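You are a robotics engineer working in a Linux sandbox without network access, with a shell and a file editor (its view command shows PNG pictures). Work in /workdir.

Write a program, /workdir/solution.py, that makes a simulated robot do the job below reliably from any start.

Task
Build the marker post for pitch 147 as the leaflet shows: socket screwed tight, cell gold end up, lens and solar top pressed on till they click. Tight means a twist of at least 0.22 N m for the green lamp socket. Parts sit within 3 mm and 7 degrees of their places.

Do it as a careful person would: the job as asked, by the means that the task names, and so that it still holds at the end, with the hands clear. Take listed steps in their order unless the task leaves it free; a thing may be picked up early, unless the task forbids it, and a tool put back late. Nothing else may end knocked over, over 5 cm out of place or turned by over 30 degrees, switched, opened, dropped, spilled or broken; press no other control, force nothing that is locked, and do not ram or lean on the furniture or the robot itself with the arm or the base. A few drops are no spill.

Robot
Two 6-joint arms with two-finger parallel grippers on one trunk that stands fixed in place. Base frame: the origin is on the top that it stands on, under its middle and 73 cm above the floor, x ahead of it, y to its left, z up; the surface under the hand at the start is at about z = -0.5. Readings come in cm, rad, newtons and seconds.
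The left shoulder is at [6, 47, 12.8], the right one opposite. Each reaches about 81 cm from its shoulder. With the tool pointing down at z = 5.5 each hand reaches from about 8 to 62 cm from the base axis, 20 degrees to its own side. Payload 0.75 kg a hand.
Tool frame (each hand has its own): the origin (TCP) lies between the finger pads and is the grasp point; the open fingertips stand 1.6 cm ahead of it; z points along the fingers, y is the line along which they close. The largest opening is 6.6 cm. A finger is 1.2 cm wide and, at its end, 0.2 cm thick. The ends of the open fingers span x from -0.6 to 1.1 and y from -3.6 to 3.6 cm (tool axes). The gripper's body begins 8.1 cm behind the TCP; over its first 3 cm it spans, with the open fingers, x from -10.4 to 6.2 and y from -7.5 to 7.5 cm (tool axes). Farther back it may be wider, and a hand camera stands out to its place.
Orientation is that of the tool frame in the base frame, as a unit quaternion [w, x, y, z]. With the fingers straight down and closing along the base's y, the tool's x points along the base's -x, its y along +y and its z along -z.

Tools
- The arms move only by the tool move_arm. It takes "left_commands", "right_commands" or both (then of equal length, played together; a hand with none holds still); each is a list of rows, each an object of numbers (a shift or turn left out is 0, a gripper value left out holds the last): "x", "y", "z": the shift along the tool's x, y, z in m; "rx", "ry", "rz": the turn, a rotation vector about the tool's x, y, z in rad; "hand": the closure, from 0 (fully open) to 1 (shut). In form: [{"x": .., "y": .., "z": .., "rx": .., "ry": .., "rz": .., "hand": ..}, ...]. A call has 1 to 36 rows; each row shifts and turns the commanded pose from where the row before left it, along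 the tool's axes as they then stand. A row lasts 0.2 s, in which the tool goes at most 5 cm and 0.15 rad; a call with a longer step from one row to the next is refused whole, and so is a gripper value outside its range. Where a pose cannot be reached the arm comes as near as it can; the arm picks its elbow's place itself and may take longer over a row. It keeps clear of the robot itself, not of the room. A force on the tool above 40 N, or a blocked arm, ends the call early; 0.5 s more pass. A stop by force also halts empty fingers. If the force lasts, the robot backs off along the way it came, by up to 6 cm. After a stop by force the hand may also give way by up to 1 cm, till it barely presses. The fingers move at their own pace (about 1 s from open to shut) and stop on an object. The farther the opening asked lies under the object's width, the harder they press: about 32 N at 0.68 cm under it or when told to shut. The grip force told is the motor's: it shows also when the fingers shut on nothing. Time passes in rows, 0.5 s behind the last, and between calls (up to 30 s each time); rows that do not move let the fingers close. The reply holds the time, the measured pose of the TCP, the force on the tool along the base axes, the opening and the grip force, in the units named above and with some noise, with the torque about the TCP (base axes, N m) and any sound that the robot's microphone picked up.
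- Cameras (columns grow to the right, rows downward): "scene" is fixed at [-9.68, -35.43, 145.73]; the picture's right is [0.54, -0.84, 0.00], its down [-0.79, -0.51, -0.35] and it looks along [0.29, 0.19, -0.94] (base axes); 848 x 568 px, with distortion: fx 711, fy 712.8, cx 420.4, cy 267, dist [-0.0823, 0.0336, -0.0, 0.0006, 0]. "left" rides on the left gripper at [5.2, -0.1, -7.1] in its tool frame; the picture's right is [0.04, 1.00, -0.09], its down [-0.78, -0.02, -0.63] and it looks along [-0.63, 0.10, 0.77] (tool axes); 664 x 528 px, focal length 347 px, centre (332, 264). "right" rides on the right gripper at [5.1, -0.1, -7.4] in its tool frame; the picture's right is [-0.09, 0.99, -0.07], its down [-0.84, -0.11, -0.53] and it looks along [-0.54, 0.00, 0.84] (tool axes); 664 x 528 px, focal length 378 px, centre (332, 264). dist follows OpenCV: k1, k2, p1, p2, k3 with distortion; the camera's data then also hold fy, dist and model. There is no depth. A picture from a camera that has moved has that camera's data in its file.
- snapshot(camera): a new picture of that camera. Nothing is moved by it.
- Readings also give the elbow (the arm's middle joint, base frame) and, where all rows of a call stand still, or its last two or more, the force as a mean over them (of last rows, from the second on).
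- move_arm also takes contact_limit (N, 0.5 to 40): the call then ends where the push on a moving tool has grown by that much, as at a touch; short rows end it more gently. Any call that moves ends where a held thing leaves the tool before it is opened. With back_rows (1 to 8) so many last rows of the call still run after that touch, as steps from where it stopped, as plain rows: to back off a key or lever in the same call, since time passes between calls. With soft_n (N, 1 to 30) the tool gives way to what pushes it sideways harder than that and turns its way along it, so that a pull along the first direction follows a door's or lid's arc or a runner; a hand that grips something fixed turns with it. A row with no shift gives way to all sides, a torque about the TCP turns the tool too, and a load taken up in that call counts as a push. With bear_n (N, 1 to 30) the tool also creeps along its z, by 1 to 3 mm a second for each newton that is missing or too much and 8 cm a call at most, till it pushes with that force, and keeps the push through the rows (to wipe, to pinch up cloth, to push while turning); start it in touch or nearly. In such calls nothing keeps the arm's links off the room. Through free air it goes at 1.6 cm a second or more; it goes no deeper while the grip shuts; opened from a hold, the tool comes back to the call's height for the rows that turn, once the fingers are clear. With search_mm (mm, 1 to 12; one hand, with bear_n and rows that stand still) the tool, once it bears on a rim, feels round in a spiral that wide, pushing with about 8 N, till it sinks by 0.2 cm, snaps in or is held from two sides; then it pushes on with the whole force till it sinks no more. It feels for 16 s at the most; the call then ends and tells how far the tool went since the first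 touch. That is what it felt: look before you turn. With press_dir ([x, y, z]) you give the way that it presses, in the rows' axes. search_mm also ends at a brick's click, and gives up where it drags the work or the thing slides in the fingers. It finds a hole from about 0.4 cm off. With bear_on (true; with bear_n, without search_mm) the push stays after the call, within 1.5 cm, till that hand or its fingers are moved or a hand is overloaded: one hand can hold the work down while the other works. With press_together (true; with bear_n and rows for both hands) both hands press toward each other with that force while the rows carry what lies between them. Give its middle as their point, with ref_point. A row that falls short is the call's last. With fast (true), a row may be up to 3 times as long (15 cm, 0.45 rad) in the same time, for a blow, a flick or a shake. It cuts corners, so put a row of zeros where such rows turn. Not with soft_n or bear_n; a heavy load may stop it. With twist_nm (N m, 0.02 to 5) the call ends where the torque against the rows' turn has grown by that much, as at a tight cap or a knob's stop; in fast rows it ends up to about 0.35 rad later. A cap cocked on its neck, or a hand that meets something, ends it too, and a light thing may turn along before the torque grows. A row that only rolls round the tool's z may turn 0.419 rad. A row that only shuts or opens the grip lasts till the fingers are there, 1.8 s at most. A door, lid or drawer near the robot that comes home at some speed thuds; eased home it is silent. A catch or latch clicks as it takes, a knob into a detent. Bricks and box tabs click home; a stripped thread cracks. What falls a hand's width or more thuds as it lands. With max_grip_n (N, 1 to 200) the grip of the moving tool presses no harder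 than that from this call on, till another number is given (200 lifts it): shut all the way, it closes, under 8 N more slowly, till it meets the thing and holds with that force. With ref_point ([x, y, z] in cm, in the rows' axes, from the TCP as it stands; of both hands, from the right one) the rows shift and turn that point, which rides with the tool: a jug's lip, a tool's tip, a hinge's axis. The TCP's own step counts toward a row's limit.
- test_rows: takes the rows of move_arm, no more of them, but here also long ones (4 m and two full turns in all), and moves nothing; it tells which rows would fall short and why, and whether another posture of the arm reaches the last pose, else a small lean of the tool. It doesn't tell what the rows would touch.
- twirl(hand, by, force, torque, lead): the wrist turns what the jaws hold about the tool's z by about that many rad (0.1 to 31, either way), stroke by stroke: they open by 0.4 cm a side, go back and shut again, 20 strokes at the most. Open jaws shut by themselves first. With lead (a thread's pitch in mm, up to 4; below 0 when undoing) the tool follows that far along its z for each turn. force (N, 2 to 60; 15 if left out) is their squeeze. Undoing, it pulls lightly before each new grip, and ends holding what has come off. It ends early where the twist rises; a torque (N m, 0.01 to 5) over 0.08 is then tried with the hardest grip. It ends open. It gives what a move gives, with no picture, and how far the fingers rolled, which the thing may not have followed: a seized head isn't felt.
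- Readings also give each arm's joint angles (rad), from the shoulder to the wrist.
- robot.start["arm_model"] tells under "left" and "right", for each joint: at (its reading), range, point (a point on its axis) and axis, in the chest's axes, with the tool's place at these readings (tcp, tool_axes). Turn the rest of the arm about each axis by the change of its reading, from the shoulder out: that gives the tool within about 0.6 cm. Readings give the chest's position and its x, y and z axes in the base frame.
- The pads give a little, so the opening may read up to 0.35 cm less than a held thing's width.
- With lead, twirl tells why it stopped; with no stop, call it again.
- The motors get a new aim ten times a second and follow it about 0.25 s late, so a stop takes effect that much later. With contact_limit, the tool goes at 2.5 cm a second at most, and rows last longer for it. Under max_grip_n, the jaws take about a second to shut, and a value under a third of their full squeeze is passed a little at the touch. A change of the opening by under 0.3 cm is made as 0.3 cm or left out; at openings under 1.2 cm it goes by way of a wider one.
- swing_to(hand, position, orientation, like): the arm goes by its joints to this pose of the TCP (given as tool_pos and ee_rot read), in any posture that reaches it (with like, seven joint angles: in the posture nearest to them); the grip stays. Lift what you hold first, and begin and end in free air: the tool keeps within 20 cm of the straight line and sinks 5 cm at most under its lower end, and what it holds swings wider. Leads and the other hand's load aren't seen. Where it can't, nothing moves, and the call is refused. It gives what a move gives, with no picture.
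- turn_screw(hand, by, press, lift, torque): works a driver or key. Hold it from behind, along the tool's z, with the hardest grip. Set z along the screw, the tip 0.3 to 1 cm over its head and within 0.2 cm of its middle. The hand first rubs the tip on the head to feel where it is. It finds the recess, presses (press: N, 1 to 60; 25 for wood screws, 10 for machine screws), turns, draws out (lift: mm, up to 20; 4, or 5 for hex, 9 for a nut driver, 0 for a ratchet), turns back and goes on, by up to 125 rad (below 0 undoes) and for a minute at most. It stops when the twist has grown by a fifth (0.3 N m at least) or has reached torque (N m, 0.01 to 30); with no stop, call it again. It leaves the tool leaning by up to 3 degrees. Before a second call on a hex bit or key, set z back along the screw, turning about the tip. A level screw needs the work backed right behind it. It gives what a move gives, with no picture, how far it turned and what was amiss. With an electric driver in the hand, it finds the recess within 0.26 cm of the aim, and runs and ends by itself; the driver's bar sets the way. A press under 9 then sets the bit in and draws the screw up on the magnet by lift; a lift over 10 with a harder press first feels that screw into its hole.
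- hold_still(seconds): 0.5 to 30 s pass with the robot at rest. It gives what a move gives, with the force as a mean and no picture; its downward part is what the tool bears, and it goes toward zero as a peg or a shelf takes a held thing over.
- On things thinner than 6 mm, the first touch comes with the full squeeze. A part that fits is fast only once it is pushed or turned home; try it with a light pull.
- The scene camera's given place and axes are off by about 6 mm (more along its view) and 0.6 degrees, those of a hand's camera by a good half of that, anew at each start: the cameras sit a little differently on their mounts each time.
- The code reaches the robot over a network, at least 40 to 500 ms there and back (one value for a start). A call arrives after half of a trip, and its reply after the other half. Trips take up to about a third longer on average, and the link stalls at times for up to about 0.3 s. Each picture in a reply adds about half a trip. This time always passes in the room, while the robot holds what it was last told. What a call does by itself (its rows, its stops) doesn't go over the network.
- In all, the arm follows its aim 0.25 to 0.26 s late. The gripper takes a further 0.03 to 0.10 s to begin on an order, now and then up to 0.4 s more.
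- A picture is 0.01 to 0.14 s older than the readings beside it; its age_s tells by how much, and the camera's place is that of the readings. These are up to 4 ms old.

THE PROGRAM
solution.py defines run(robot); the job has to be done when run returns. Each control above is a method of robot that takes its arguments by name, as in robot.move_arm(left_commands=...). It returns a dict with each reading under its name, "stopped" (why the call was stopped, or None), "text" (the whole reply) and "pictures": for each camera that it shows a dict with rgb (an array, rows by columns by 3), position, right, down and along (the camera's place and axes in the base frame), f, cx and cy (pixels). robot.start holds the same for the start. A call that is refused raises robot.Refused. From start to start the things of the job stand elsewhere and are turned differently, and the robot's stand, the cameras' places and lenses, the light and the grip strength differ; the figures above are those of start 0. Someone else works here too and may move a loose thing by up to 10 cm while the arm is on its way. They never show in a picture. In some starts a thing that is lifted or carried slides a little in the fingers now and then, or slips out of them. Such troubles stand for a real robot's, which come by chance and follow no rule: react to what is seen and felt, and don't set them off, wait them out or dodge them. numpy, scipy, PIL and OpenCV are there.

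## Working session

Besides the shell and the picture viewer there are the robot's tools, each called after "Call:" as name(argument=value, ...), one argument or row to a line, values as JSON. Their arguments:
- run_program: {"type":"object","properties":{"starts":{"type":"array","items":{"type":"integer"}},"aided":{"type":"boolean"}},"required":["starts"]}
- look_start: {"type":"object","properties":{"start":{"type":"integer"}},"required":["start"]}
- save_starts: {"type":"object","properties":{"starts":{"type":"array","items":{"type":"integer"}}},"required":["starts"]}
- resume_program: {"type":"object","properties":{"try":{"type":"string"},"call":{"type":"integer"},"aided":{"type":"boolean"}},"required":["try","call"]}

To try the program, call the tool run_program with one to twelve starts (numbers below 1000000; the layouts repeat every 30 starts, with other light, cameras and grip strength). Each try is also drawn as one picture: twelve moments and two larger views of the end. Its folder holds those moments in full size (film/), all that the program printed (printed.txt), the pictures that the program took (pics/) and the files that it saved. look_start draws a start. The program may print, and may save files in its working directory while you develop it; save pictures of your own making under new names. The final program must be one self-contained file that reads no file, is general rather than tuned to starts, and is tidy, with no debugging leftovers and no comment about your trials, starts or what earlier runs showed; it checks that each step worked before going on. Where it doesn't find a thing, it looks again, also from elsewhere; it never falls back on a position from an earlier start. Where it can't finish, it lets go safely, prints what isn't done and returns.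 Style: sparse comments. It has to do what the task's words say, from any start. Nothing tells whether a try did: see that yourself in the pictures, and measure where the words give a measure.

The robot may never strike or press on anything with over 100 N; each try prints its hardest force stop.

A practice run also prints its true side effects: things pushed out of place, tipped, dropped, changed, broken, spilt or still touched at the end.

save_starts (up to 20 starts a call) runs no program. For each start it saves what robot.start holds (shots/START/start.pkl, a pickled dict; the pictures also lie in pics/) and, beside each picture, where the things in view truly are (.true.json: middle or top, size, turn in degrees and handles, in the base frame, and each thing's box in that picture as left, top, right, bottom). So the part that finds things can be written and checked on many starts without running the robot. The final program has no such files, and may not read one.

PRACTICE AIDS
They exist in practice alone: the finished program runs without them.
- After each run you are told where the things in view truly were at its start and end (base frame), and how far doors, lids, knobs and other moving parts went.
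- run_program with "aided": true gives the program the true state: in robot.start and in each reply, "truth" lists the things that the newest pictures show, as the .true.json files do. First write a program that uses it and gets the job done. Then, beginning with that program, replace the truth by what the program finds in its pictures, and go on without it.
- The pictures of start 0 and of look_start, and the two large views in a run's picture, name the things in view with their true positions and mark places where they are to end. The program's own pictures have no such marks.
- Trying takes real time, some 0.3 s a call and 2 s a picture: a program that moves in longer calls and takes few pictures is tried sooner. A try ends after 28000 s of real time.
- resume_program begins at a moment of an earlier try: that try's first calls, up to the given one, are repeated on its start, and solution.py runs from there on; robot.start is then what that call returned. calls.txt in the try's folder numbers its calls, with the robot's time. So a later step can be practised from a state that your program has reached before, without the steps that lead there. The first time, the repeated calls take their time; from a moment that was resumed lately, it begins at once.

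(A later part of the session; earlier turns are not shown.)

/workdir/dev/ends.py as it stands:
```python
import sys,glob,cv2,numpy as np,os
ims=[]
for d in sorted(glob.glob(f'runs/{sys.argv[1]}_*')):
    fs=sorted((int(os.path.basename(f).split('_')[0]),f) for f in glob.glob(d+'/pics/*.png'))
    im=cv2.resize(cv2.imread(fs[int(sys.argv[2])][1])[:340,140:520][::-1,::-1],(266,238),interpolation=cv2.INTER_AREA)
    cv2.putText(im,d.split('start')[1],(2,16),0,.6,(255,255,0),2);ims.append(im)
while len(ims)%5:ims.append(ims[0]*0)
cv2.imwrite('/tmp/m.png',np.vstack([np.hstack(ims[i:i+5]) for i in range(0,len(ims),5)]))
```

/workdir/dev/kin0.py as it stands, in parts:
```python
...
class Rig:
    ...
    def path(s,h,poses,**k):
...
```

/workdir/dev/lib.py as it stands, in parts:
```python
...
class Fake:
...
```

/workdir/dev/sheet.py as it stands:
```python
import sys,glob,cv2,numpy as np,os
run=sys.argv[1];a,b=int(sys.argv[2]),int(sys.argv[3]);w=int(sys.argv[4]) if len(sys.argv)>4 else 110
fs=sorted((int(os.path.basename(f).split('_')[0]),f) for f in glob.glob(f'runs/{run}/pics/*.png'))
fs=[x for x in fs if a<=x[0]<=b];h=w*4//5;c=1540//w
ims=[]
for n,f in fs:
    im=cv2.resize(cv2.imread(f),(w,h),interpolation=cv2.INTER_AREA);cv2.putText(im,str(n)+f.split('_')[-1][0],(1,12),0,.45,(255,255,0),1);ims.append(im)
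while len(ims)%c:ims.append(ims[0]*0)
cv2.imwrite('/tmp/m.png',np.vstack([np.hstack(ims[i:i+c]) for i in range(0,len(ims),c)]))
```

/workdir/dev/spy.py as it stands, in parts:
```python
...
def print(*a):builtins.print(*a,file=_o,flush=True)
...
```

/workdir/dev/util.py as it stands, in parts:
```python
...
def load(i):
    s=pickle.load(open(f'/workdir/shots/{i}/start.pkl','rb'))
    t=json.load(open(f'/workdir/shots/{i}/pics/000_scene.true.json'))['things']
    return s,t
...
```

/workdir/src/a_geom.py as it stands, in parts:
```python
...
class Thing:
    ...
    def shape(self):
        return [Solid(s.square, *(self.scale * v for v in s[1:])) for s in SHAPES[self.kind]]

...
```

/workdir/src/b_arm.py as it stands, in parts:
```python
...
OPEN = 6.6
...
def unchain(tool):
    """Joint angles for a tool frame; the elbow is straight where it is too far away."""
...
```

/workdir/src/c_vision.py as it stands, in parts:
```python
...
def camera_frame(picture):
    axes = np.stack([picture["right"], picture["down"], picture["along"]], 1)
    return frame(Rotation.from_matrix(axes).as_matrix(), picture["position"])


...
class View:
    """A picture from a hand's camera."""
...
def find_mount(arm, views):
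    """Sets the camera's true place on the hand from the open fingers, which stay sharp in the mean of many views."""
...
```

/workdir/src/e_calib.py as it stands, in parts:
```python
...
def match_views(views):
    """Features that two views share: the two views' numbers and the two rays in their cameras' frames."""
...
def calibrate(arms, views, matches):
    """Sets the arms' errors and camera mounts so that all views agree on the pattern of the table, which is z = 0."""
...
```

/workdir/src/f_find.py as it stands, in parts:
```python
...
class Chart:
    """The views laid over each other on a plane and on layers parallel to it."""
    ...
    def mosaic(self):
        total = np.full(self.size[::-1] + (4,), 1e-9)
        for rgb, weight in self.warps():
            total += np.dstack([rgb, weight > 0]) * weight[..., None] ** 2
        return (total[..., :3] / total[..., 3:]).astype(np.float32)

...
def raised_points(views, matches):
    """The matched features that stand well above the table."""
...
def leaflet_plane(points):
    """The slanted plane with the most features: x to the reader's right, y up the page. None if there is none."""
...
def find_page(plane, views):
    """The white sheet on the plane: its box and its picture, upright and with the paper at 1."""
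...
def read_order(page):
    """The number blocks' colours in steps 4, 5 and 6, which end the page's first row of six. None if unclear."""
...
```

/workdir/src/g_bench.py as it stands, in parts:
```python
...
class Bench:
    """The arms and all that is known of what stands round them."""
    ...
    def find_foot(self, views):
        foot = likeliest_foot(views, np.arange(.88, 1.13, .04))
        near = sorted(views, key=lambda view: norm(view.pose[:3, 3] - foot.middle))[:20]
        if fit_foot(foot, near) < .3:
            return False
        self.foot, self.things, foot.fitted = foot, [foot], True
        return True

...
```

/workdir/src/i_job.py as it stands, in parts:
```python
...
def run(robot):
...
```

View /tmp/m.png

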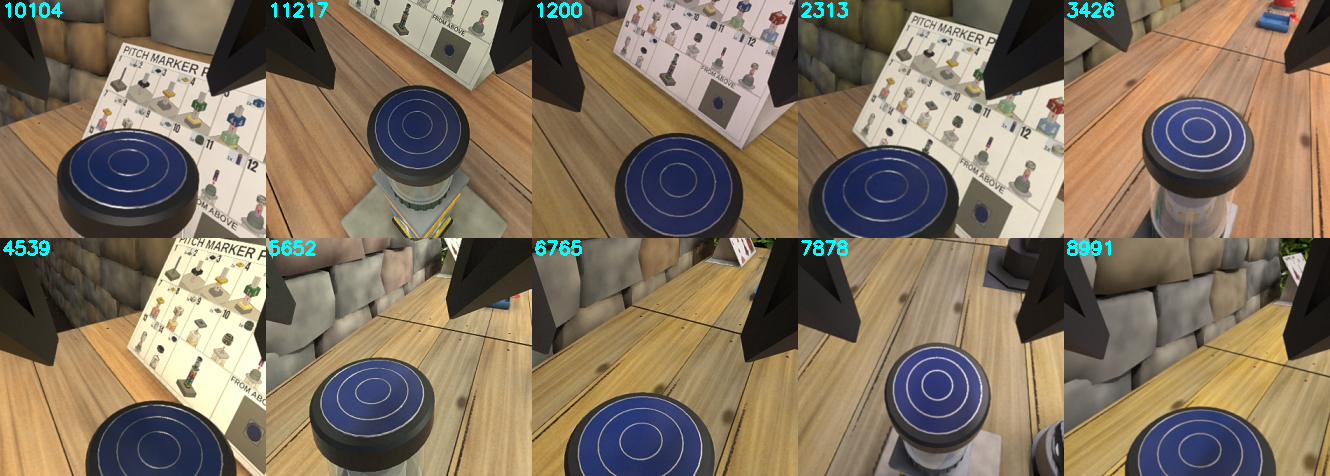

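```bash
cd /workdir && python3 dev/ends.py 025 -10
```

```text
(no output)
```

View /tmp/m.png

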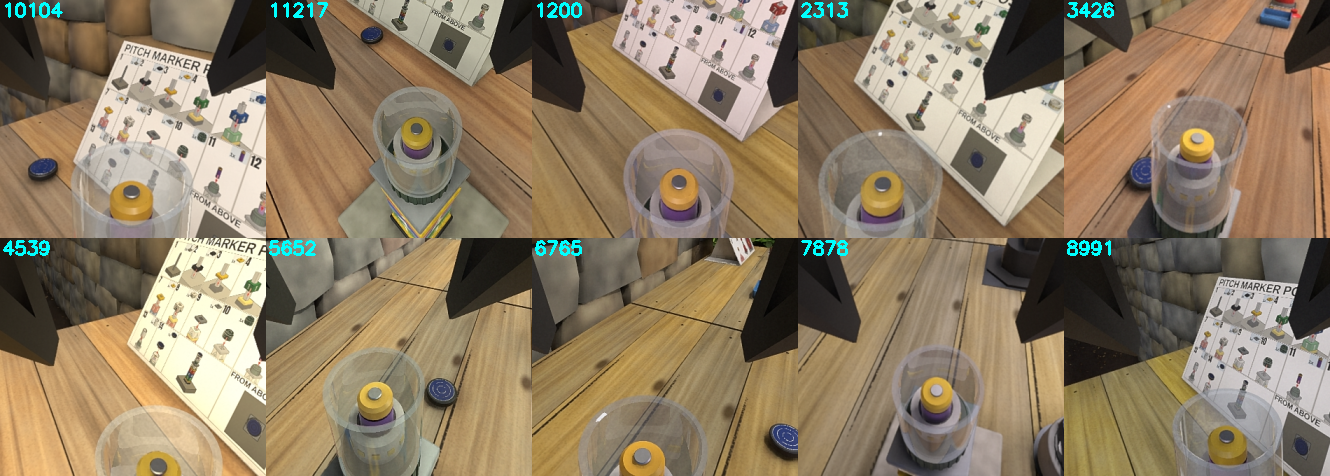

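Call:
run_program(
  starts=[30001,41104,52207,63310,74413,85516,96619,107722,118825,129928],
)

```text
start 30001: the program ran to its end; ended at 2055 s after 1203 calls; force stops 0; side effects: none; picture: runs/028_start30001/film.png
truly, at the start (base frame, cm): black post plinth middle [19.1, 27.8, 0.7], turned -64.0 degrees; yellow reflector band middle [27.7, 38.8, 0.4], turned -98.0 degrees; green number block middle [51.1, -25.3, 1.4], turned -132.0 degrees; blue number block middle [8.9, 20.4, 1.4], turned -140.0 degrees; red number block middle [37.7, 19.2, 1.4], turned -11.0 degrees; yellow reflector band middle [31.2, -38.0, 0.4], turned -96.0 degrees; white tent block middle [12.0, -20.7, 1.4], turned 22.0 degrees; grey cover plate middle [23.8, 13.2, 0.3], turned -60.0 degrees; purple lamp cell middle [26.7, -16.5, 2.3], turned 85.0 degrees; white light ring middle [31.4, -21.9, 0.6], turned -111.0 degrees; green lamp socket middle [48.4, 0.9, 1.3], turned 78.0 degrees; clear lamp lens middle [36.6, 39.2, 2.4], turned 76.0 degrees; black solar top middle [26.9, 28.4, 0.7], turned -119.0 degrees; marker post foot middle [32.9, 0.5, 11.4], turned -67.0 degrees; leaflet middle [53.7, 34.0, 12.0], turned -77.0 degrees
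truly, at the end (base frame, cm): black post plinth middle [32.9, 0.6, 4.2], turned -68.0 degrees; yellow reflector band middle [32.9, 0.5, 16.8], turned 112.0 degrees; green number block middle [32.9, 0.5, 8.0], turned -68.0 degrees; blue number block middle [32.9, 0.5, 11.3], turned 111.0 degrees; red number block middle [32.9, 0.5, 14.5], turned -68.0 degrees; yellow reflector band middle [32.9, 0.5, 5.8], turned -158.0 degrees; white tent block middle [32.9, 0.5, 19.0], turned -69.0 degrees; grey cover plate middle [32.9, 0.5, 21.1], turned -68.0 degrees; purple lamp cell middle [32.9, 0.5, 25.8], turned 101.0 degrees; white light ring middle [32.9, 0.4, 25.5], turned -123.0 degrees; green lamp socket middle [32.9, 0.5, 23.2], turned -132.0 degrees; clear lamp lens middle [32.9, 0.5, 26.5], turned 68.0 degrees; black solar top middle [32.9, 0.5, 29.4], turned -158.0 degrees; leaflet middle [53.7, 34.0, 12.0], turned -77.0 degrees
The marker post is built.

start 41104: the program ran to its end; ended at 2015 s after 1154 calls; force stops 0; side effects: none; picture: runs/028_start41104/film.png
truly, at the start (base frame, cm): black post plinth middle [19.3, 24.2, 0.2], turned -49.0 degrees; yellow reflector band middle [12.2, -9.8, -0.1], turned 16.0 degrees; green number block middle [43.8, 6.8, 0.9], turned 65.0 degrees; blue number block middle [56.9, 4.0, 0.9], turned -9.0 degrees; red number block middle [37.1, -15.3, 0.9], turned 87.0 degrees; yellow reflector band middle [48.0, -7.6, -0.1], turned -66.0 degrees; white tent block middle [10.1, 5.9, 0.9], turned -75.0 degrees; grey cover plate middle [27.1, -35.9, -0.2], turned 159.0 degrees; purple lamp cell middle [25.4, 18.6, 1.9], turned 113.0 degrees; white light ring middle [36.3, 33.8, 0.1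], turned 175.0 degrees; green lamp socket middle [25.2, -10.8, 0.8], turned 38.0 degrees; clear lamp lens middle [36.5, 22.5, 1.9], turned -15.0 degrees; black solar top middle [27.2, 29.2, 0.2], turned -111.0 degrees; leaflet middle [51.7, 43.6, 11.8], turned -78.0 degrees
truly, at the end (base frame, cm): black post plinth middle [28.5, 4.7, 3.9], turned 97.0 degrees; yellow reflector band middle [28.6, 4.7, 16.7], turned 6.0 degrees; green number block middle [28.5, 4.8, 7.7], turned 96.0 degrees; blue number block middle [28.6, 4.7, 11.1], turned -83.0 degrees; red number block middle [28.6, 4.7, 14.4], turned 96.0 degrees; yellow reflector band middle [28.6, 4.7, 5.4], turned -84.0 degrees; white tent block middle [28.6, 4.7, 19.0], turned 7.0 degrees; grey cover plate middle [28.5, 4.8, 21.2], turned -174.0 degrees; purple lamp cell middle [28.6, 4.7, 25.9], turned 77.0 degrees; white light ring middle [28.7, 4.7, 25.7], turned 169.0 degrees; green lamp socket middle [28.6, 4.7, 23.3], turned -49.0 degrees; clear lamp lens middle [28.6, 4.7, 26.7], turned -54.0 degrees; black solar top middle [28.6, 4.7, 29.7], turned -106.0 degrees; leaflet middle [51.7, 43.6, 11.8], turned -78.0 degrees
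Trying again: the left arm stopped: stopped in row 5 (left hand): the held thing left the tool; the commanded pose is now the measured one.
The marker post is built.

start 52207: the program ran to its end; ended at 3415 s after 1759 calls; force stops 0; side effects: none; picture: runs/028_start52207/film.png
truly, at the start (base frame, cm): black post plinth middle [38.4, 31.9, 0.4], turned 112.0 degrees; yellow reflector band middle [42.5, -32.8, 0.1], turned -106.0 degrees; green number block middle [35.7, -51.4, 1.1], turned -51.0 degrees; blue number block middle [29.5, 13.9, 1.1], turned 161.0 degrees; red number block middle [37.9, 2.3, 1.1], turned 43.0 degrees; yellow reflector band middle [8.9, 23.6, 0.1], turned -166.0 degrees; white tent block middle [26.9, 5.8, 1.1], turned -170.0 degrees; grey cover plate middle [38.8, 15.2, 0.0], turned 16.0 degrees; purple lamp cell middle [47.9, -17.4, 1.9], turned 92.0 degrees; white light ring middle [18.1, -12.8, 0.3], turned 174.0 degrees; green lamp socket middle [27.9, -44.3, 1.0], turned 161.0 degrees; clear lamp lens middle [28.3, -26.6, 2.0], turned 63.0 degrees; black solar top middle [20.5, -5.7, 0.4], turned -80.0 degrees; marker post foot middle [33.4, -11.3, 10.2], turned -96.0 degrees; leaflet middle [64.8, 17.2, 11.9], turned -92.0 degrees
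truly, at the end (base frame, cm): black post plinth middle [33.4, -11.2, 3.7], turned -96.0 degrees; yellow reflector band middle [33.5, -11.1, 15.2], turned -97.0 degrees; green number block middle [33.5, -11.2, 7.1], turned 84.0 degrees; blue number block middle [33.4, -11.2, 10.1], turned 173.0 degrees; red number block middle [33.5, -11.2, 13.1], turned 83.0 degrees; yellow reflector band middle [33.4, -11.2, 5.1], turned 174.0 degrees; white tent block middle [33.5, -11.2, 17.2], turned -98.0 degrees; grey cover plate middle [33.5, -11.2, 19.2], turned 173.0 degrees; purple lamp cell middle [33.5, -11.1, 23.5], turned -155.0 degrees; white light ring middle [33.4, -11.1, 23.2], turned 123.0 degrees; green lamp socket middle [33.4, -11.2, 21.1], turned 10.0 degrees; clear lamp lens middle [33.4, -11.2, 24.1], turned -80.0 degrees; black solar top middle [33.4, -11.2, 26.8], turned -57.0 degrees
Trying again: the post is not where it was.
Trying again: the post is not where it was.
Trying again: the post is not where it was.
Trying again: the post is not where it was.
Trying again: the post is not where it was.
Trying again: the post is not where it was.
Trying again: the post is not where it was.
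Trying again: the post is not where it was.
Trying again: the post is not where it was.
The marker post is built.

start 63310: the program ran to its end; ended at 2423 s after 1122 calls; force stops 0; side effects: none; picture: runs/028_start63310/film.png
truly, at the start (base frame, cm): black post plinth middle [0.7, -14.6, 0.6], turned -61.0 degrees; yellow reflector band middle [29.5, 39.1, 0.3], turned 45.0 degrees; red number block middle [13.3, 18.8, 1.3], turned 169.0 degrees; blue number block middle [41.8, -8.6, 1.3], turned -115.0 degrees; green number block middle [35.8, 13.6, 1.3], turned -28.0 degrees; yellow reflector band middle [17.2, 26.3, 0.3], turned 1.0 degrees; white tent block middle [27.4, 23.3, 1.3], turned -177.0 degrees; grey cover plate middle [12.8, -27.3, 0.2], turned -48.0 degrees; purple lamp cell middle [40.7, 1.3, 2.1], turned -158.0 degrees; white light ring middle [6.9, 14.9, 0.5], turned -171.0 degrees; green lamp socket middle [20.5, -11.4, 1.2], turned -73.0 degrees; clear lamp lens middle [26.1, -31.4, 2.2], turned 73.0 degrees; black solar top middle [27.0, -20.4, 0.6], turned 146.0 degrees; marker post foot middle [22.8, 4.3, 10.7], turned -90.0 degrees; leaflet middle [51.9, 26.8, 12.4], turned -88.0 degrees
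truly, at the end (base frame, cm): black post plinth middle [22.8, 4.5, 3.9], turned 0.0 degrees; yellow reflector band middle [22.8, 4.4, 15.7], turned -90.0 degrees; red number block middle [22.7, 4.4, 7.5], turned 180.0 degrees; blue number block middle [22.8, 4.5, 10.6], turned -90.0 degrees; green number block middle [22.7, 4.4, 13.6], turned -90.0 degrees; yellow reflector band middle [22.8, 4.4, 5.4], turned 90.0 degrees; white tent block middle [22.7, 4.5, 17.8], turned 179.0 degrees; grey cover plate middle [22.7, 4.4, 19.9], turned 89.0 degrees; purple lamp cell middle [22.7, 4.4, 24.2], turned -158.0 degrees; white light ring middle [22.7, 4.3, 24.0], turned -171.0 degrees; green lamp socket middle [22.7, 4.4, 21.8], turned -141.0 degrees; clear lamp lens middle [22.7, 4.4, 24.9], turned 148.0 degrees; black solar top middle [22.7, 4.4, 27.7], turned -157.0 degrees
The marker post is built.

start 74413: the program ran to its end; ended at 2877 s after 1439 calls; force stops 0; side effects: none; picture: runs/028_start74413/film.png
truly, at the start (base frame, cm): black post plinth middle [6.9, -17.7, 0.3], turned -8.0 degrees; yellow reflector band middle [44.9, 1.7, 0.0], turned 45.0 degrees; green number block middle [4.0, -30.7, 1.0], turned 1.0 degrees; blue number block middle [62.5, -15.6, 1.0], turned -67.0 degrees; red number block middle [42.3, 36.4, 1.0], turned -3.0 degrees; yellow reflector band middle [25.0, 53.3, 0.0], turned -65.0 degrees; white tent block middle [45.0, 12.5, 1.0], turned -64.0 degrees; grey cover plate middle [32.5, 43.6, -0.1], turned 79.0 degrees; purple lamp cell middle [32.5, -9.5, 1.9], turned -13.0 degrees; green lamp socket middle [31.0, -17.2, 0.9], turned -60.0 degrees; clear lamp lens middle [32.9, 27.4, 1.9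], turned -74.0 degrees; black solar top middle [22.4, 34.3, 0.3], turned 117.0 degrees; marker post foot middle [31.2, 7.5, 10.9], turned -89.0 degrees; leaflet middle [62.3, 37.7, 12.0], turned -87.0 degrees
truly, at the end (base frame, cm): black post plinth middle [31.3, 7.6, 3.8], turned -89.0 degrees; yellow reflector band middle [31.2, 7.5, 16.2], turned 90.0 degrees; green number block middle [31.2, 7.6, 7.5], turned -90.0 degrees; blue number block middle [31.2, 7.5, 10.8], turned 1.0 degrees; red number block middle [31.2, 7.5, 14.0], turned 0.0 degrees; yellow reflector band middle [31.2, 7.5, 5.3], turned -89.0 degrees; white tent block middle [31.2, 7.5, 18.5], turned -90.0 degrees; grey cover plate middle [31.2, 7.5, 20.6], turned 89.0 degrees; white light ring middle [31.3, 7.6, 24.9], turned 35.0 degrees; green lamp socket middle [31.2, 7.5, 22.6], turned 8.0 degrees; clear lamp lens middle [31.2, 7.5, 25.9], turned -75.0 degrees; black solar top middle [31.2, 7.5, 28.8], turned 14.0 degrees
Trying again: the right arm stopped: stopped in row 9 (right hand): the held thing left the tool; the commanded pose is now the measured one.
Trying again: the right arm stopped: stopped in row 7 (right hand): the held thing left the tool; the commanded pose is now the measured one.
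Trying again: the right arm stopped: stopped in row 11 (right hand): the held thing left the tool; the commanded pose is now the measured one.
Trying again: the cell is no longer where it was.
The marker post is built.

start 85516: the program ran to its end; ended at 1892 s after 1096 calls; force stops 0; side effects: none; picture: runs/028_start85516/film.png
truly, at the start (base frame, cm): black post plinth middle [15.4, -17.3, 0.3], turned 69.0 degrees; yellow reflector band middle [29.3, -44.5, 0.0], turned 80.0 degrees; red number block middle [46.9, -40.3, 1.1], turned 95.0 degrees; blue number block middle [27.7, 14.5, 1.1], turned 167.0 degrees; green number block middle [12.5, -33.8, 1.1], turned 108.0 degrees; yellow reflector band middle [44.3, 2.7, 0.0], turned 98.0 degrees; white tent block middle [36.6, 13.7, 1.1], turned 56.0 degrees; grey cover plate middle [28.5, -35.4, -0.1], turned 178.0 degrees; purple lamp cell middle [20.2, -41.0, 1.9], turned -54.0 degrees; white light ring middle [47.1, -26.5, 0.2], turned -81.0 degrees; green lamp socket middle [13.4, 27.5, 1.0], turned -90.0 degrees; clear lamp lens middle [47.5, -49.4, 2.0], turned 94.0 degrees; black solar top middle [11.1, -6.0, 0.3], turned 46.0 degrees; marker post foot middle [33.3, -15.6, 11.0], turned -101.0 degrees; leaflet middle [65.9, 4.2, 13.0], turned -97.0 degrees
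truly, at the end (base frame, cm): black post plinth middle [33.4, -15.6, 3.9], turned 169.0 degrees; yellow reflector band middle [33.3, -15.5, 16.3], turned 79.0 degrees; red number block middle [33.3, -15.5, 7.6], turned 78.0 degrees; blue number block middle [33.4, -15.5, 10.9], turned 168.0 degrees; green number block middle [33.4, -15.5, 14.1], turned -102.0 degrees; yellow reflector band middle [33.3, -15.5, 5.4], turned 169.0 degrees; white tent block middle [33.4, -15.6, 18.5], turned 78.0 degrees; grey cover plate middle [33.3, -15.5, 20.7], turned 78.0 degrees; purple lamp cell middle [33.3, -15.5, 25.3], turned -140.0 degrees; white light ring middle [33.4, -15.5, 25.0], turned -92.0 degrees; green lamp socket middle [33.3, -15.6, 22.7], turned 25.0 degrees; clear lamp lens middle [33.3, -15.6, 26.0], turned 172.0 degrees; black solar top middle [33.3, -15.6, 28.9], turned -27.0 degrees
The marker post is built.

start 96619: the program ran to its end; ended at 1997 s after 1151 calls; force stops 0; side effects: none; picture: runs/028_start96619/film.png
truly, at the start (base frame, cm): black post plinth middle [45.1, -7.2, 0.1], turned -42.0 degrees; yellow reflector band middle [39.5, 17.9, -0.2], turned 34.0 degrees; red number block middle [32.5, -18.7, 0.8], turned -158.0 degrees; blue number block middle [43.2, 33.5, 0.8], turned 124.0 degrees; green number block middle [5.8, 7.4, 0.8], turned 77.0 degrees; yellow reflector band middle [16.7, 31.1, -0.2], turned 110.0 degrees; white tent block middle [14.4, 12.7, 0.8], turned 80.0 degrees; grey cover plate middle [33.2, -36.8, -0.3], turned -37.0 degrees; white light ring middle [28.5, -41.1, 0.0], turned 163.0 degrees; green lamp socket middle [25.5, -13.8, 0.7], turned 97.0 degrees; clear lamp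 lens middle [42.1, -41.6, 1.7], turned 107.0 degrees; black solar top middle [20.6, -33.8, 0.1], turned 169.0 degrees; marker post foot middle [26.6, -0.6, 10.1], turned -96.0 degrees; leaflet middle [59.4, 21.0, 12.2], turned -99.0 degrees
truly, at the end (base frame, cm): black post plinth middle [26.5, -0.8, 3.4], turned -96.0 degrees; yellow reflector band middle [26.5, -0.7, 15.1], turned -97.0 degrees; red number block middle [26.5, -0.7, 7.0], turned 85.0 degrees; blue number block middle [26.5, -0.8, 10.0], turned 85.0 degrees; green number block middle [26.5, -0.8, 13.1], turned 84.0 degrees; yellow reflector band middle [26.5, -0.8, 4.9], turned 174.0 degrees; white tent block middle [26.5, -0.8, 17.2], turned 84.0 degrees; grey cover plate middle [26.5, -0.7, 19.2], turned -7.0 degrees; purple lamp cell middle [26.6, -0.7, 23.6], turned 89.0 degrees; white light ring middle [26.6, -0.7, 23.3], turned -83.0 degrees; green lamp socket middle [26.5, -0.7, 21.1], turned -107.0 degrees; clear lamp lens middle [26.5, -0.7, 24.2], turned -154.0 degrees; black solar top middle [26.5, -0.7, 27.0], turned -162.0 degrees
Trying again: the right arm stopped: stopped in row 17 (right hand): the held thing left the tool; the commanded pose is now the measured one.
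The marker post is built.

start 107722: the program ran to its end; ended at 1294 s after 395 calls; force stops 0; side effects: none; picture: runs/028_start107722/film.png
truly, at the start (base frame, cm): black post plinth middle [12.9, 9.1, 0.1], turned 96.0 degrees; yellow reflector band middle [3.6, 22.4, -0.2], turned -104.0 degrees; green number block middle [47.8, -23.7, 0.8], turned -93.0 degrees; blue number block middle [12.9, -10.6, 0.8], turned 175.0 degrees; red number block middle [29.2, -7.1, 0.8], turned -83.0 degrees; yellow reflector band middle [21.4, 50.4, -0.2], turned 124.0 degrees; white tent block middle [45.9, 5.7, 0.8], turned 179.0 degrees; grey cover plate middle [16.8, -1.0, -0.3], turned -60.0 degrees; purple lamp cell middle [31.2, -14.6, 1.7], turned -140.0 degrees; white light ring middle [11.5, -20.1, 0.0], turned -153.0 degrees; green lamp socket middle [31.7, 31.2, 0.7], turned -107.0 degrees; clear lamp lens middle [33.7, 38.6, 1.8], turned 0.0 degrees; black solar top middle [34.2, -21.4, 0.1], turned 113.0 degrees; marker post foot middle [32.1, 11.3, 10.7], turned -93.0 degrees; leaflet middle [57.8, 37.0, 12.0], turned -91.0 degrees
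truly, at the end (base frame, cm): black post plinth middle [12.9, 9.1, 0.1], turned 96.0 degrees; yellow reflector band middle [3.6, 22.4, -0.2], turned -104.0 degrees; green number block middle [47.8, -23.7, 0.8], turned -93.0 degrees; blue number block middle [12.9, -10.6, 0.8], turned 175.0 degrees; red number block middle [29.2, -7.1, 0.8], turned -83.0 degrees; yellow reflector band middle [21.4, 50.4, -0.2], turned 124.0 degrees; white tent block middle [45.9, 5.7, 0.8], turned 179.0 degrees; grey cover plate middle [16.8, -1.0, -0.3], turned -60.0 degrees; purple lamp cell middle [31.2, -14.6, 1.7], turned -140.0 degrees; white light ring middle [11.5, -20.1, 0.0], turned -153.0 degrees; green lamp socket middle [31.7, 31.2, 0.7], turned -107.0 degrees; clear lamp lens middle [33.7, 38.6, 1.8], turned 0.0 degrees; black solar top middle [34.2, -21.4, 0.1], turned 113.0 degrees
Not done: plinth, band, band, green, blue, red, tent, cover, socket, cell, ring, lens, top (the leaflet could not be read).

start 118825: the program ran to its end; ended at 2318 s after 1201 calls; force stops 0; side effects: none; picture: runs/028_start118825/film.png
truly, at the start (base frame, cm): black post plinth middle [44.4, 34.0, 0.4], turned -73.0 degrees; yellow reflector band middle [3.4, -30.7, 0.1], turned 125.0 degrees; red number block middle [33.3, 19.4, 1.1], turned -152.0 degrees; blue number block middle [24.4, -31.6, 1.1], turned 3.0 degrees; green number block middle [44.2, 19.6, 1.1], turned -105.0 degrees; yellow reflector band middle [38.2, -40.9, 0.1], turned -27.0 degrees; white tent block middle [31.4, -26.4, 1.1], turned -115.0 degrees; grey cover plate middle [9.6, 28.1, 0.0], turned 86.0 degrees; purple lamp cell middle [44.9, -6.0, 2.1], turned -61.0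 degrees; white light ring middle [43.3, 10.6, 0.3], turned 133.0 degrees; green lamp socket middle [15.8, -16.6, 1.0], turned 154.0 degrees; clear lamp lens middle [12.2, -4.4, 2.1], turned 70.0 degrees; black solar top middle [24.1, -14.6, 0.4], turned 15.0 degrees; marker post foot middle [32.0, 0.7, 11.4], turned -89.0 degrees; leaflet middle [61.5, 26.7, 12.2], turned -87.0 degrees
truly, at the end (base frame, cm): red number block middle [32.0, 0.7, 7.9], turned 90.0 degrees; blue number block middle [31.9, 0.7, 11.3], turned 0.0 degrees; green number block middle [32.0, 0.7, 14.7], turned -90.0 degrees; yellow reflector band middle [32.0, 0.7, 17.0], turned 90.0 degrees; white tent block middle [32.0, 0.7, 19.3], turned -90.0 degrees; grey cover plate middle [32.1, 0.6, 21.5], turned -180.0 degrees; purple lamp cell middle [32.0, 0.7, 26.3], turned -74.0 degrees; white light ring middle [32.0, 0.6, 26.0], turned 149.0 degrees; green lamp socket middle [32.0, 0.7, 23.6], turned -47.0 degrees; clear lamp lens middle [32.0, 0.7, 27.0], turned 131.0 degrees; black solar top middle [32.0, 0.7, 30.0], turned -16.0 degrees
The marker post is built.

start 129928: the program ran to its end; ended at 2240 s after 1231 calls; force stops 0; side effects: none; picture: runs/028_start129928/film.png
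truly, at the start (base frame, cm): black post plinth middle [28.1, 29.3, 0.4], turned -168.0 degrees; yellow reflector band middle [52.2, 10.1, 0.1], turned -173.0 degrees; red number block middle [16.1, 12.1, 1.1], turned 17.0 degrees; blue number block middle [35.0, 42.5, 1.1], turned 80.0 degrees; green number block middle [19.5, 30.1, 1.1], turned 133.0 degrees; yellow reflector band middle [57.2, -8.9, 0.1], turned -112.0 degrees; white tent block middle [12.9, -17.8, 1.1], turned 132.0 degrees; grey cover plate middle [52.0, -1.3, 0.0], turned -164.0 degrees; purple lamp cell middle [33.0, -23.3, 2.0], turned -39.0 degrees; white light ring middle [33.3, -16.1, 0.3], turned 28.0 degrees; green lamp socket middle [32.9, -8.6, 1.0], turned 7.0 degrees; clear lamp lens middle [42.4, -14.7, 2.1], turned -8.0 degrees; black solar top middle [19.5, 20.7, 0.4], turned -131.0 degrees; marker post foot middle [34.6, 4.4, 10.9], turned -85.0 degrees; leaflet middle [52.0, 41.8, 13.3], turned -93.0 degrees
truly, at the end (base frame, cm): black post plinth middle [34.7, 4.3, 3.9], turned 94.0 degrees; yellow reflector band middle [34.7, 4.3, 5.4], turned 4.0 degrees; red number block middle [34.7, 4.3, 7.6], turned 94.0 degrees; blue number block middle [34.6, 4.3, 10.7], turned -86.0 degrees; green number block middle [34.6, 4.3, 13.9], turned -176.0 degrees; yellow reflector band middle [34.6, 4.3, 16.1], turned -86.0 degrees; white tent block middle [34.6, 4.3, 18.3], turned -176.0 degrees; grey cover plate middle [34.7, 4.3, 20.4], turned -177.0 degrees; purple lamp cell middle [34.7, 4.3, 25.0], turned 7.0 degrees; white light ring middle [34.7, 4.3, 24.7], turned 31.0 degrees; green lamp socket middle [34.7, 4.3, 22.4], turned 63.0 degrees; clear lamp lens middle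 [34.7, 4.3, 25.7], turned 34.0 degrees; black solar top middle [34.7, 4.3, 28.5], turned -95.0 degrees; leaflet middle [52.0, 41.8, 13.3], turned -93.0 degrees
The marker post is built.
```

Call:
save_starts(
  starts=[107722,52207],
)

```text
shots/107722: start.pkl, pics/000_scene.true.json, pics/000_right.true.json, pics/000_left.true.json
shots/52207: start.pkl, pics/000_scene.true.json, pics/000_right.true.json, pics/000_left.true.json
```

```bash
cd /workdir; python3 dev/sheet.py 028_start107722 1 165 154; cat dev/lib.py | head -40
```

```text
import glob,pickle,sys,os,time,json
def source(pattern='[a-z]_*.py'):return ''.join(open(f).read() for f in sorted(glob.glob('/workdir/src/'+pattern)))
for _f in sorted(glob.glob('/workdir/src/[a-z]_*.py')):exec(compile(open(_f).read(),_f,'exec'))
from dev.mont import mont
np.set_printoptions(precision=2,suppress=True,linewidth=200)
NAME={'black post plinth':'plinth','yellow reflector band':'band','green number block':'green','blue number block':'blue','red number block':'red','white tent block':'tent','grey cover plate':'cover','purple lamp cell':'cell','white light ring':'ring','green lamp socket':'socket','clear lamp lens':'lens','black solar top':'top','marker post foot':'foot'}
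class Fake:
    def __init__(s,start):s.start=start
def start_of(i):
    return pickle.load(open(f'/workdir/shots/{i}/start.pkl','rb')),json.load(open(f'/workdir/shots/{i}/pics/000_scene.true.json'))['things']
SURVEYS=['016_start18']+['017_start%d'%i for i in (0,1,4,7,8,11,16,17,22,23,27,29)]
def load_survey(run):
    s,sc,D=pickle.load(open(f'/workdir/runs/{run}/survey.pkl','rb'));arms={h:Arm(Fake(s),h) for h in('left','right')};views=[];T={}
    for h,q,rgb,f,c,tr in D:
        a=arms[h];a.q=q;a.errors[2]=.5;views.append(View(a,dict(rgb=rgb,f=f,cx=c[0]+.5,cy=c[1]+.5)))
        for x in tr:T[x['name'],round(x['centre'][0]),round(x['centre'][1])]=x
    return list(arms.values()),views,list(T.values())
def calibrated(run):
    arms,views,T=load_survey(run);E,m=pickle.load(open(f'/workdir/runs/{run}/cal.pkl','rb'))
    for a,(e,M) in zip(arms,E):a.errors,a.mount=e,M
    for v in views:v.mask_fingers()
    return arms,views,T,Matches(*m)
def log(*a):pass
def load_run(run):
    S=pickle.load(open(f'/workdir/runs/{run}/state.pkl','rb'));arms={h:Arm(Fake(S['start']),h) for h in('left','right')}
    for a,(e,M) in zip(arms.values(),S['arms']):a.errors,a.mount=e,M
    files=sorted([f for f in glob.glob(f'/workdir/runs/{run}/pics/*.png') if '/000_' not in f],key=lambda f:int(os.path.basename(f).split('_')[0]))
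    def view(n):
        s=S['state'][n];a=arms[s['side']];a.q,a.width=s['q'],s['width']
        v=View(a,dict(rgb=cv2.imread(files[s['shot']-1])[...,::-1].copy(),f=s['f'],cx=s['c'][0]+.5,cy=s['c'][1]+.5))
        v.things=[]
        for k,p,f,shown in s['things']:
            t=Thing(k,p.copy(),S['scale']);t.fitted=f;t.shown=shown;v.things.append(t)
        v.truth=s['truth'];v.s=s;v.get=lambda k:[t for t in v.things if t.kind==k][0]
        return v
    return S,arms,view
def overlay(v,things,others=(),box=None,z=3):
    im=cv2.resize(v.rgb[...,::-1],None,fx=z,fy=z,interpolation=cv2.INTER_CUBIC)
    for t in things:
        for u in v.edges(t,t.pose,others)[1]:cv2.circle(im,tuple(((u+.5)*z-.5).round().astype(int)),1+(z>2),(255,0,255),-1)
```

View /tmp/m.png

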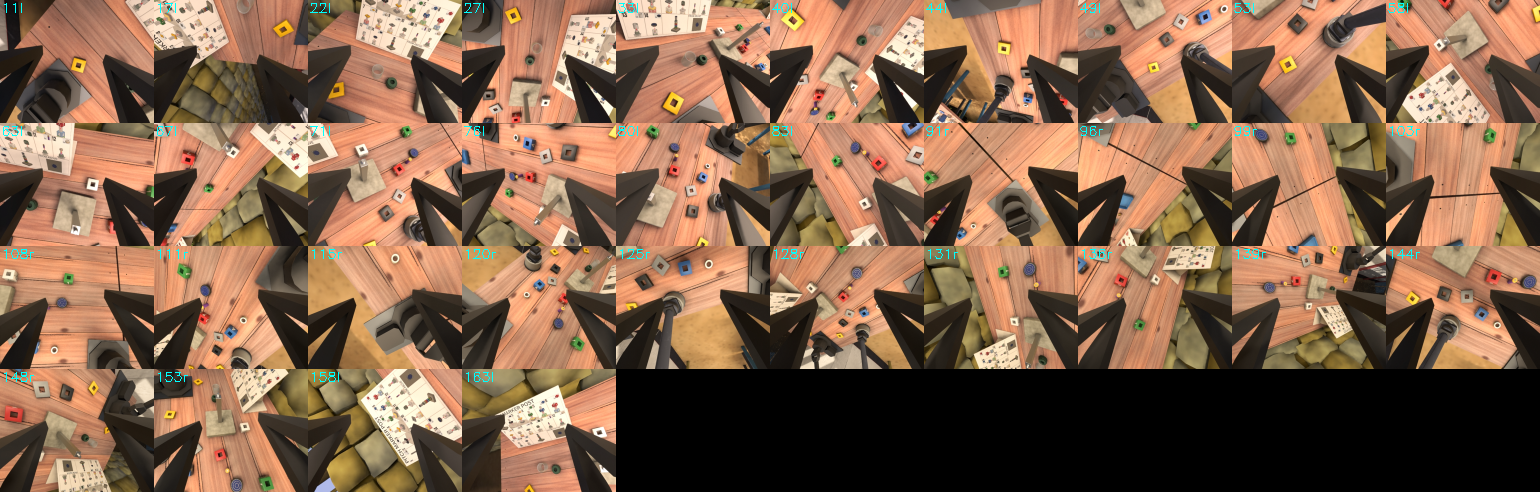

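```bash
cd /workdir && cat > dev/off.py <<'EOF'
from dev.lib import *
def pics(run):return sorted((int(os.path.basename(f).split('_')[0]),f) for f in glob.glob(f'/workdir/runs/{run}/pics/*.png') if '/000_' not in f)
def start_for(run):
    p=f'/workdir/runs/{run}/state.pkl'
    return pickle.load(open(p,'rb'))['start'] if os.path.exists(p) else pickle.load(open('/workdir/shots/%s/start.pkl'%run.split('start')[1],'rb'))
def view_of(b,f,width=OPEN):
    j=json.load(open(f[:-3]+'json'));a=b.arms['right' in os.path.basename(f)]
    a.q=unchain(inv(a.shoulder)@camera_frame(j)@inv(a.told_mount));a.width=width
    return View(a,dict(j,rgb=cv2.imread(f)[...,::-1].copy()))
def resurvey(run,n=32):
    b=Bench(Fake(start_for(run)));P=pics(run);views=[view_of(b,f) for _,f in P[:n]]
    for a in b.arms:find_mount(a,[v for v in views if v.arm is a])
    m=match_views(views);k=calibrate(b.arms,views,m);b.find_foot(views)
    plane=leaflet_plane(raised_points(views,m))
    return b,views,plane,[view_of(b,f) for _,f in P[n:n+2]],k
EOF
python3 - <<'EOF'
from dev.off import *
b,views,plane,close,k=resurvey('028_start107722');print(k,plane)
sheet,page=find_page(plane,views+close);print(sheet.half,read_order(page))
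rows,columns,_=page.shape
for step in (3,4,5):
    panel = page[int(.1 * rows):int(.28 * rows), columns * step // 6:columns * (step + 1) // 6].reshape(-1, 3)
    panel = panel / np.percentile(panel + 1e-6, 75, axis=0)
    print(1000*np.maximum(panel - np.median(panel, 1, keepdims=True) - .04, 0).mean(0))
im=Chart(views+close,plane,(45,30),.1).mosaic()[::-1]
p=np.zeros((600,page.shape[1],3));p[:rows]=page*200
cv2.imwrite('/tmp/m.png',np.hstack([im,p])[...,::-1])
EOF
```

```text
9174 [[-0.01  0.5  -0.86 54.56]
 [-1.   -0.    0.01 33.81]
 [ 0.    0.86  0.5  11.31]
 [ 0.    0.    0.    1.  ]]
[20.25 14.45  0.  ] None
[2.99 8.8  0.  ]
[ 2.74  0.   10.86]
[48.05  0.    0.  ][ WARN:0@14.162] global loadsave.cpp:1063 imwrite_ Unsupported depth image for selected encoder is fallbacked to CV_8U.
```

View /tmp/m.png

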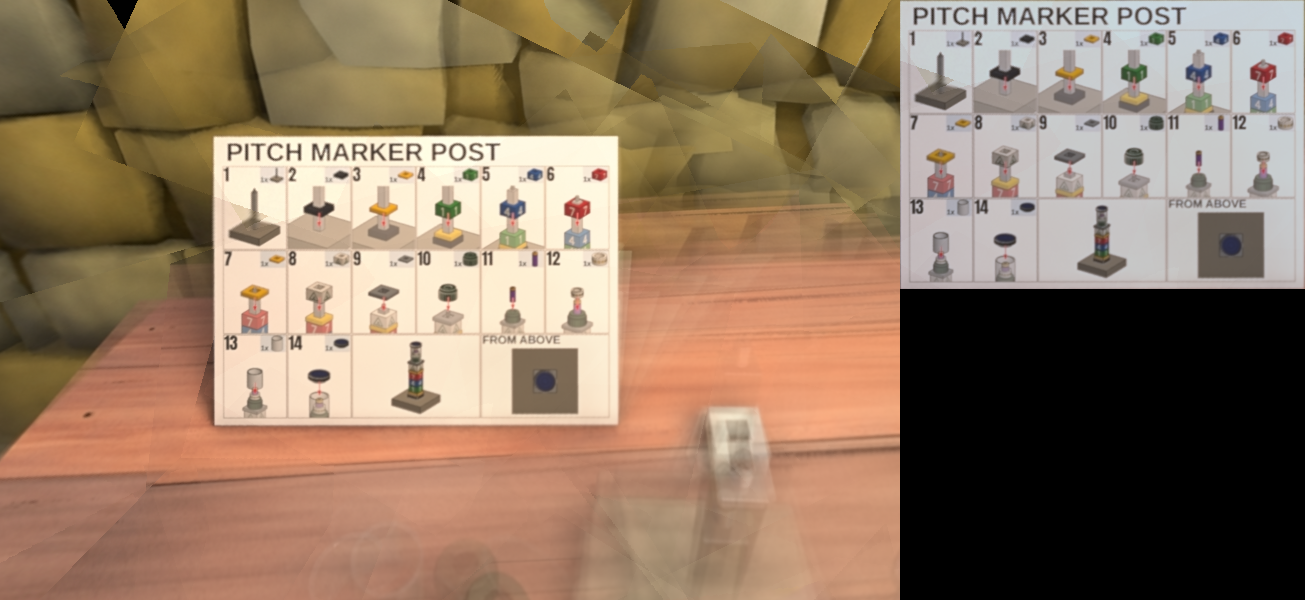

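```bash
cd /workdir && python3 dev/sheet.py 028_start52207 165 1900 96
```

```text
(no output)
```

View /tmp/m.png

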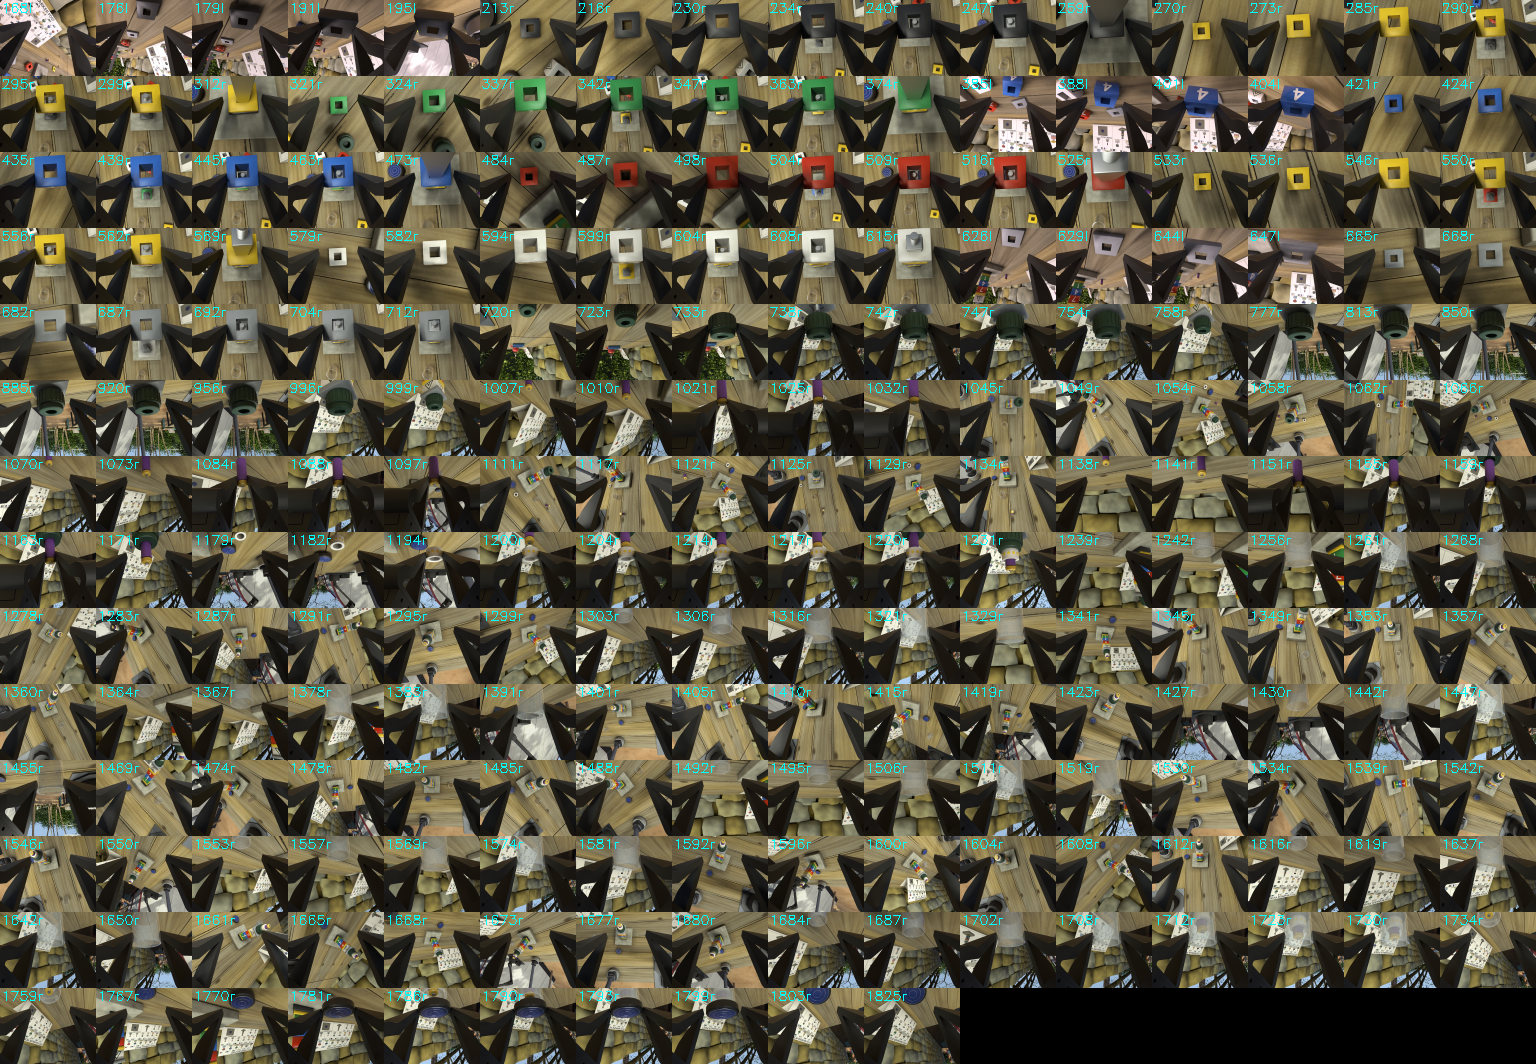

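Call:
save_starts(
  starts=[1200,2313,4539,5652,6765,7878,8991,10104,11217,30001,41104,63310,74413,85516,96619,118825,129928],
)

```text
shots/1200: start.pkl, pics/000_scene.true.json, pics/000_right.true.json, pics/000_left.true.json
shots/2313: start.pkl, pics/000_scene.true.json, pics/000_right.true.json, pics/000_left.true.json
shots/4539: start.pkl, pics/000_scene.true.json, pics/000_right.true.json, pics/000_left.true.json
shots/5652: start.pkl, pics/000_scene.true.json, pics/000_right.true.json, pics/000_left.true.json
shots/6765: start.pkl, pics/000_scene.true.json, pics/000_right.true.json, pics/000_left.true.json
shots/7878: start.pkl, pics/000_scene.true.json, pics/000_right.true.json, pics/000_left.true.json
shots/8991: start.pkl, pics/000_scene.true.json, pics/000_right.true.json, pics/000_left.true.json
shots/10104: start.pkl, pics/000_scene.true.json, pics/000_right.true.json, pics/000_left.true.json
shots/11217: start.pkl, pics/000_scene.true.json, pics/000_right.true.json, pics/000_left.true.json
shots/30001: start.pkl, pics/000_scene.true.json, pics/000_right.true.json, pics/000_left.true.json
shots/41104: start.pkl, pics/000_scene.true.json, pics/000_right.true.json, pics/000_left.true.json
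shots/63310: start.pkl, pics/000_scene.true.json, pics/000_right.true.json, pics/000_left.true.json
shots/74413: start.pkl, pics/000_scene.true.json, pics/000_right.true.json, pics/000_left.true.json
shots/85516: start.pkl, pics/000_scene.true.json, pics/000_right.true.json, pics/000_left.true.json
shots/96619: start.pkl, pics/000_scene.true.json, pics/000_right.true.json, pics/000_left.true.json
shots/118825: start.pkl, pics/000_scene.true.json, pics/000_right.true.json, pics/000_left.true.json
shots/129928: start.pkl, pics/000_scene.true.json, pics/000_right.true.json, pics/000_left.true.json
```

Call:
save_starts(
  starts=[300,301,302,303,304,305,306,307,308,309,310,311,312,313,314,315,316,317,318,319],
)

```text
shots/300: start.pkl, pics/000_scene.true.json, pics/000_right.true.json, pics/000_left.true.json
shots/301: start.pkl, pics/000_scene.true.json, pics/000_right.true.json, pics/000_left.true.json
shots/302: start.pkl, pics/000_scene.true.json, pics/000_right.true.json, pics/000_left.true.json
shots/303: start.pkl, pics/000_scene.true.json, pics/000_right.true.json, pics/000_left.true.json
shots/304: start.pkl, pics/000_scene.true.json, pics/000_right.true.json, pics/000_left.true.json
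shots/305: start.pkl, pics/000_scene.true.json, pics/000_right.true.json, pics/000_left.true.json
shots/306: start.pkl, pics/000_scene.true.json, pics/000_right.true.json, pics/000_left.true.json
shots/307: start.pkl, pics/000_scene.true.json, pics/000_right.true.json, pics/000_left.true.json
shots/308: start.pkl, pics/000_scene.true.json, pics/000_right.true.json, pics/000_left.true.json
shots/309: start.pkl, pics/000_scene.true.json, pics/000_right.true.json, pics/000_left.true.json
shots/310: start.pkl, pics/000_scene.true.json, pics/000_right.true.json, pics/000_left.true.json
shots/311: start.pkl, pics/000_scene.true.json, pics/000_right.true.json, pics/000_left.true.json
shots/312: start.pkl, pics/000_scene.true.json, pics/000_right.true.json, pics/000_left.true.json
shots/313: start.pkl, pics/000_scene.true.json, pics/000_right.true.json, pics/000_left.true.json
shots/314: start.pkl, pics/000_scene.true.json, pics/000_right.true.json, pics/000_left.true.json
shots/315: start.pkl, pics/000_scene.true.json, pics/000_right.true.json, pics/000_left.true.json
shots/316: start.pkl, pics/000_scene.true.json, pics/000_right.true.json, pics/000_left.true.json
shots/317: start.pkl, pics/000_scene.true.json, pics/000_right.true.json, pics/000_left.true.json
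shots/318: start.pkl, pics/000_scene.true.json, pics/000_right.true.json, pics/000_left.true.json
shots/319: start.pkl, pics/000_scene.true.json, pics/000_right.true.json, pics/000_left.true.json
```

Call:
save_starts(
  starts=[320,321,322,323,324,325,326,327,328,329,330,331,332,333,334,335,336,337,338,339],
)

```text
shots/320: start.pkl, pics/000_scene.true.json, pics/000_right.true.json, pics/000_left.true.json
shots/321: start.pkl, pics/000_scene.true.json, pics/000_right.true.json, pics/000_left.true.json
shots/322: start.pkl, pics/000_scene.true.json, pics/000_right.true.json, pics/000_left.true.json
shots/323: start.pkl, pics/000_scene.true.json, pics/000_right.true.json, pics/000_left.true.json
shots/324: start.pkl, pics/000_scene.true.json, pics/000_right.true.json, pics/000_left.true.json
shots/325: start.pkl, pics/000_scene.true.json, pics/000_right.true.json, pics/000_left.true.json
shots/326: start.pkl, pics/000_scene.true.json, pics/000_right.true.json, pics/000_left.true.json
shots/327: start.pkl, pics/000_scene.true.json, pics/000_right.true.json, pics/000_left.true.json
shots/328: start.pkl, pics/000_scene.true.json, pics/000_right.true.json, pics/000_left.true.json
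shots/329: start.pkl, pics/000_scene.true.json, pics/000_right.true.json, pics/000_left.true.json
shots/330: start.pkl, pics/000_scene.true.json, pics/000_right.true.json, pics/000_left.true.json
shots/331: start.pkl, pics/000_scene.true.json, pics/000_right.true.json, pics/000_left.true.json
shots/332: start.pkl, pics/000_scene.true.json, pics/000_right.true.json, pics/000_left.true.json
shots/333: start.pkl, pics/000_scene.true.json, pics/000_right.true.json, pics/000_left.true.json
shots/334: start.pkl, pics/000_scene.true.json, pics/000_right.true.json, pics/000_left.true.json
shots/335: start.pkl, pics/000_scene.true.json, pics/000_right.true.json, pics/000_left.true.json
shots/336: start.pkl, pics/000_scene.true.json, pics/000_right.true.json, pics/000_left.true.json
shots/337: start.pkl, pics/000_scene.true.json, pics/000_right.true.json, pics/000_left.true.json
shots/338: start.pkl, pics/000_scene.true.json, pics/000_right.true.json, pics/000_left.true.json
shots/339: start.pkl, pics/000_scene.true.json, pics/000_right.true.json, pics/000_left.true.json
```

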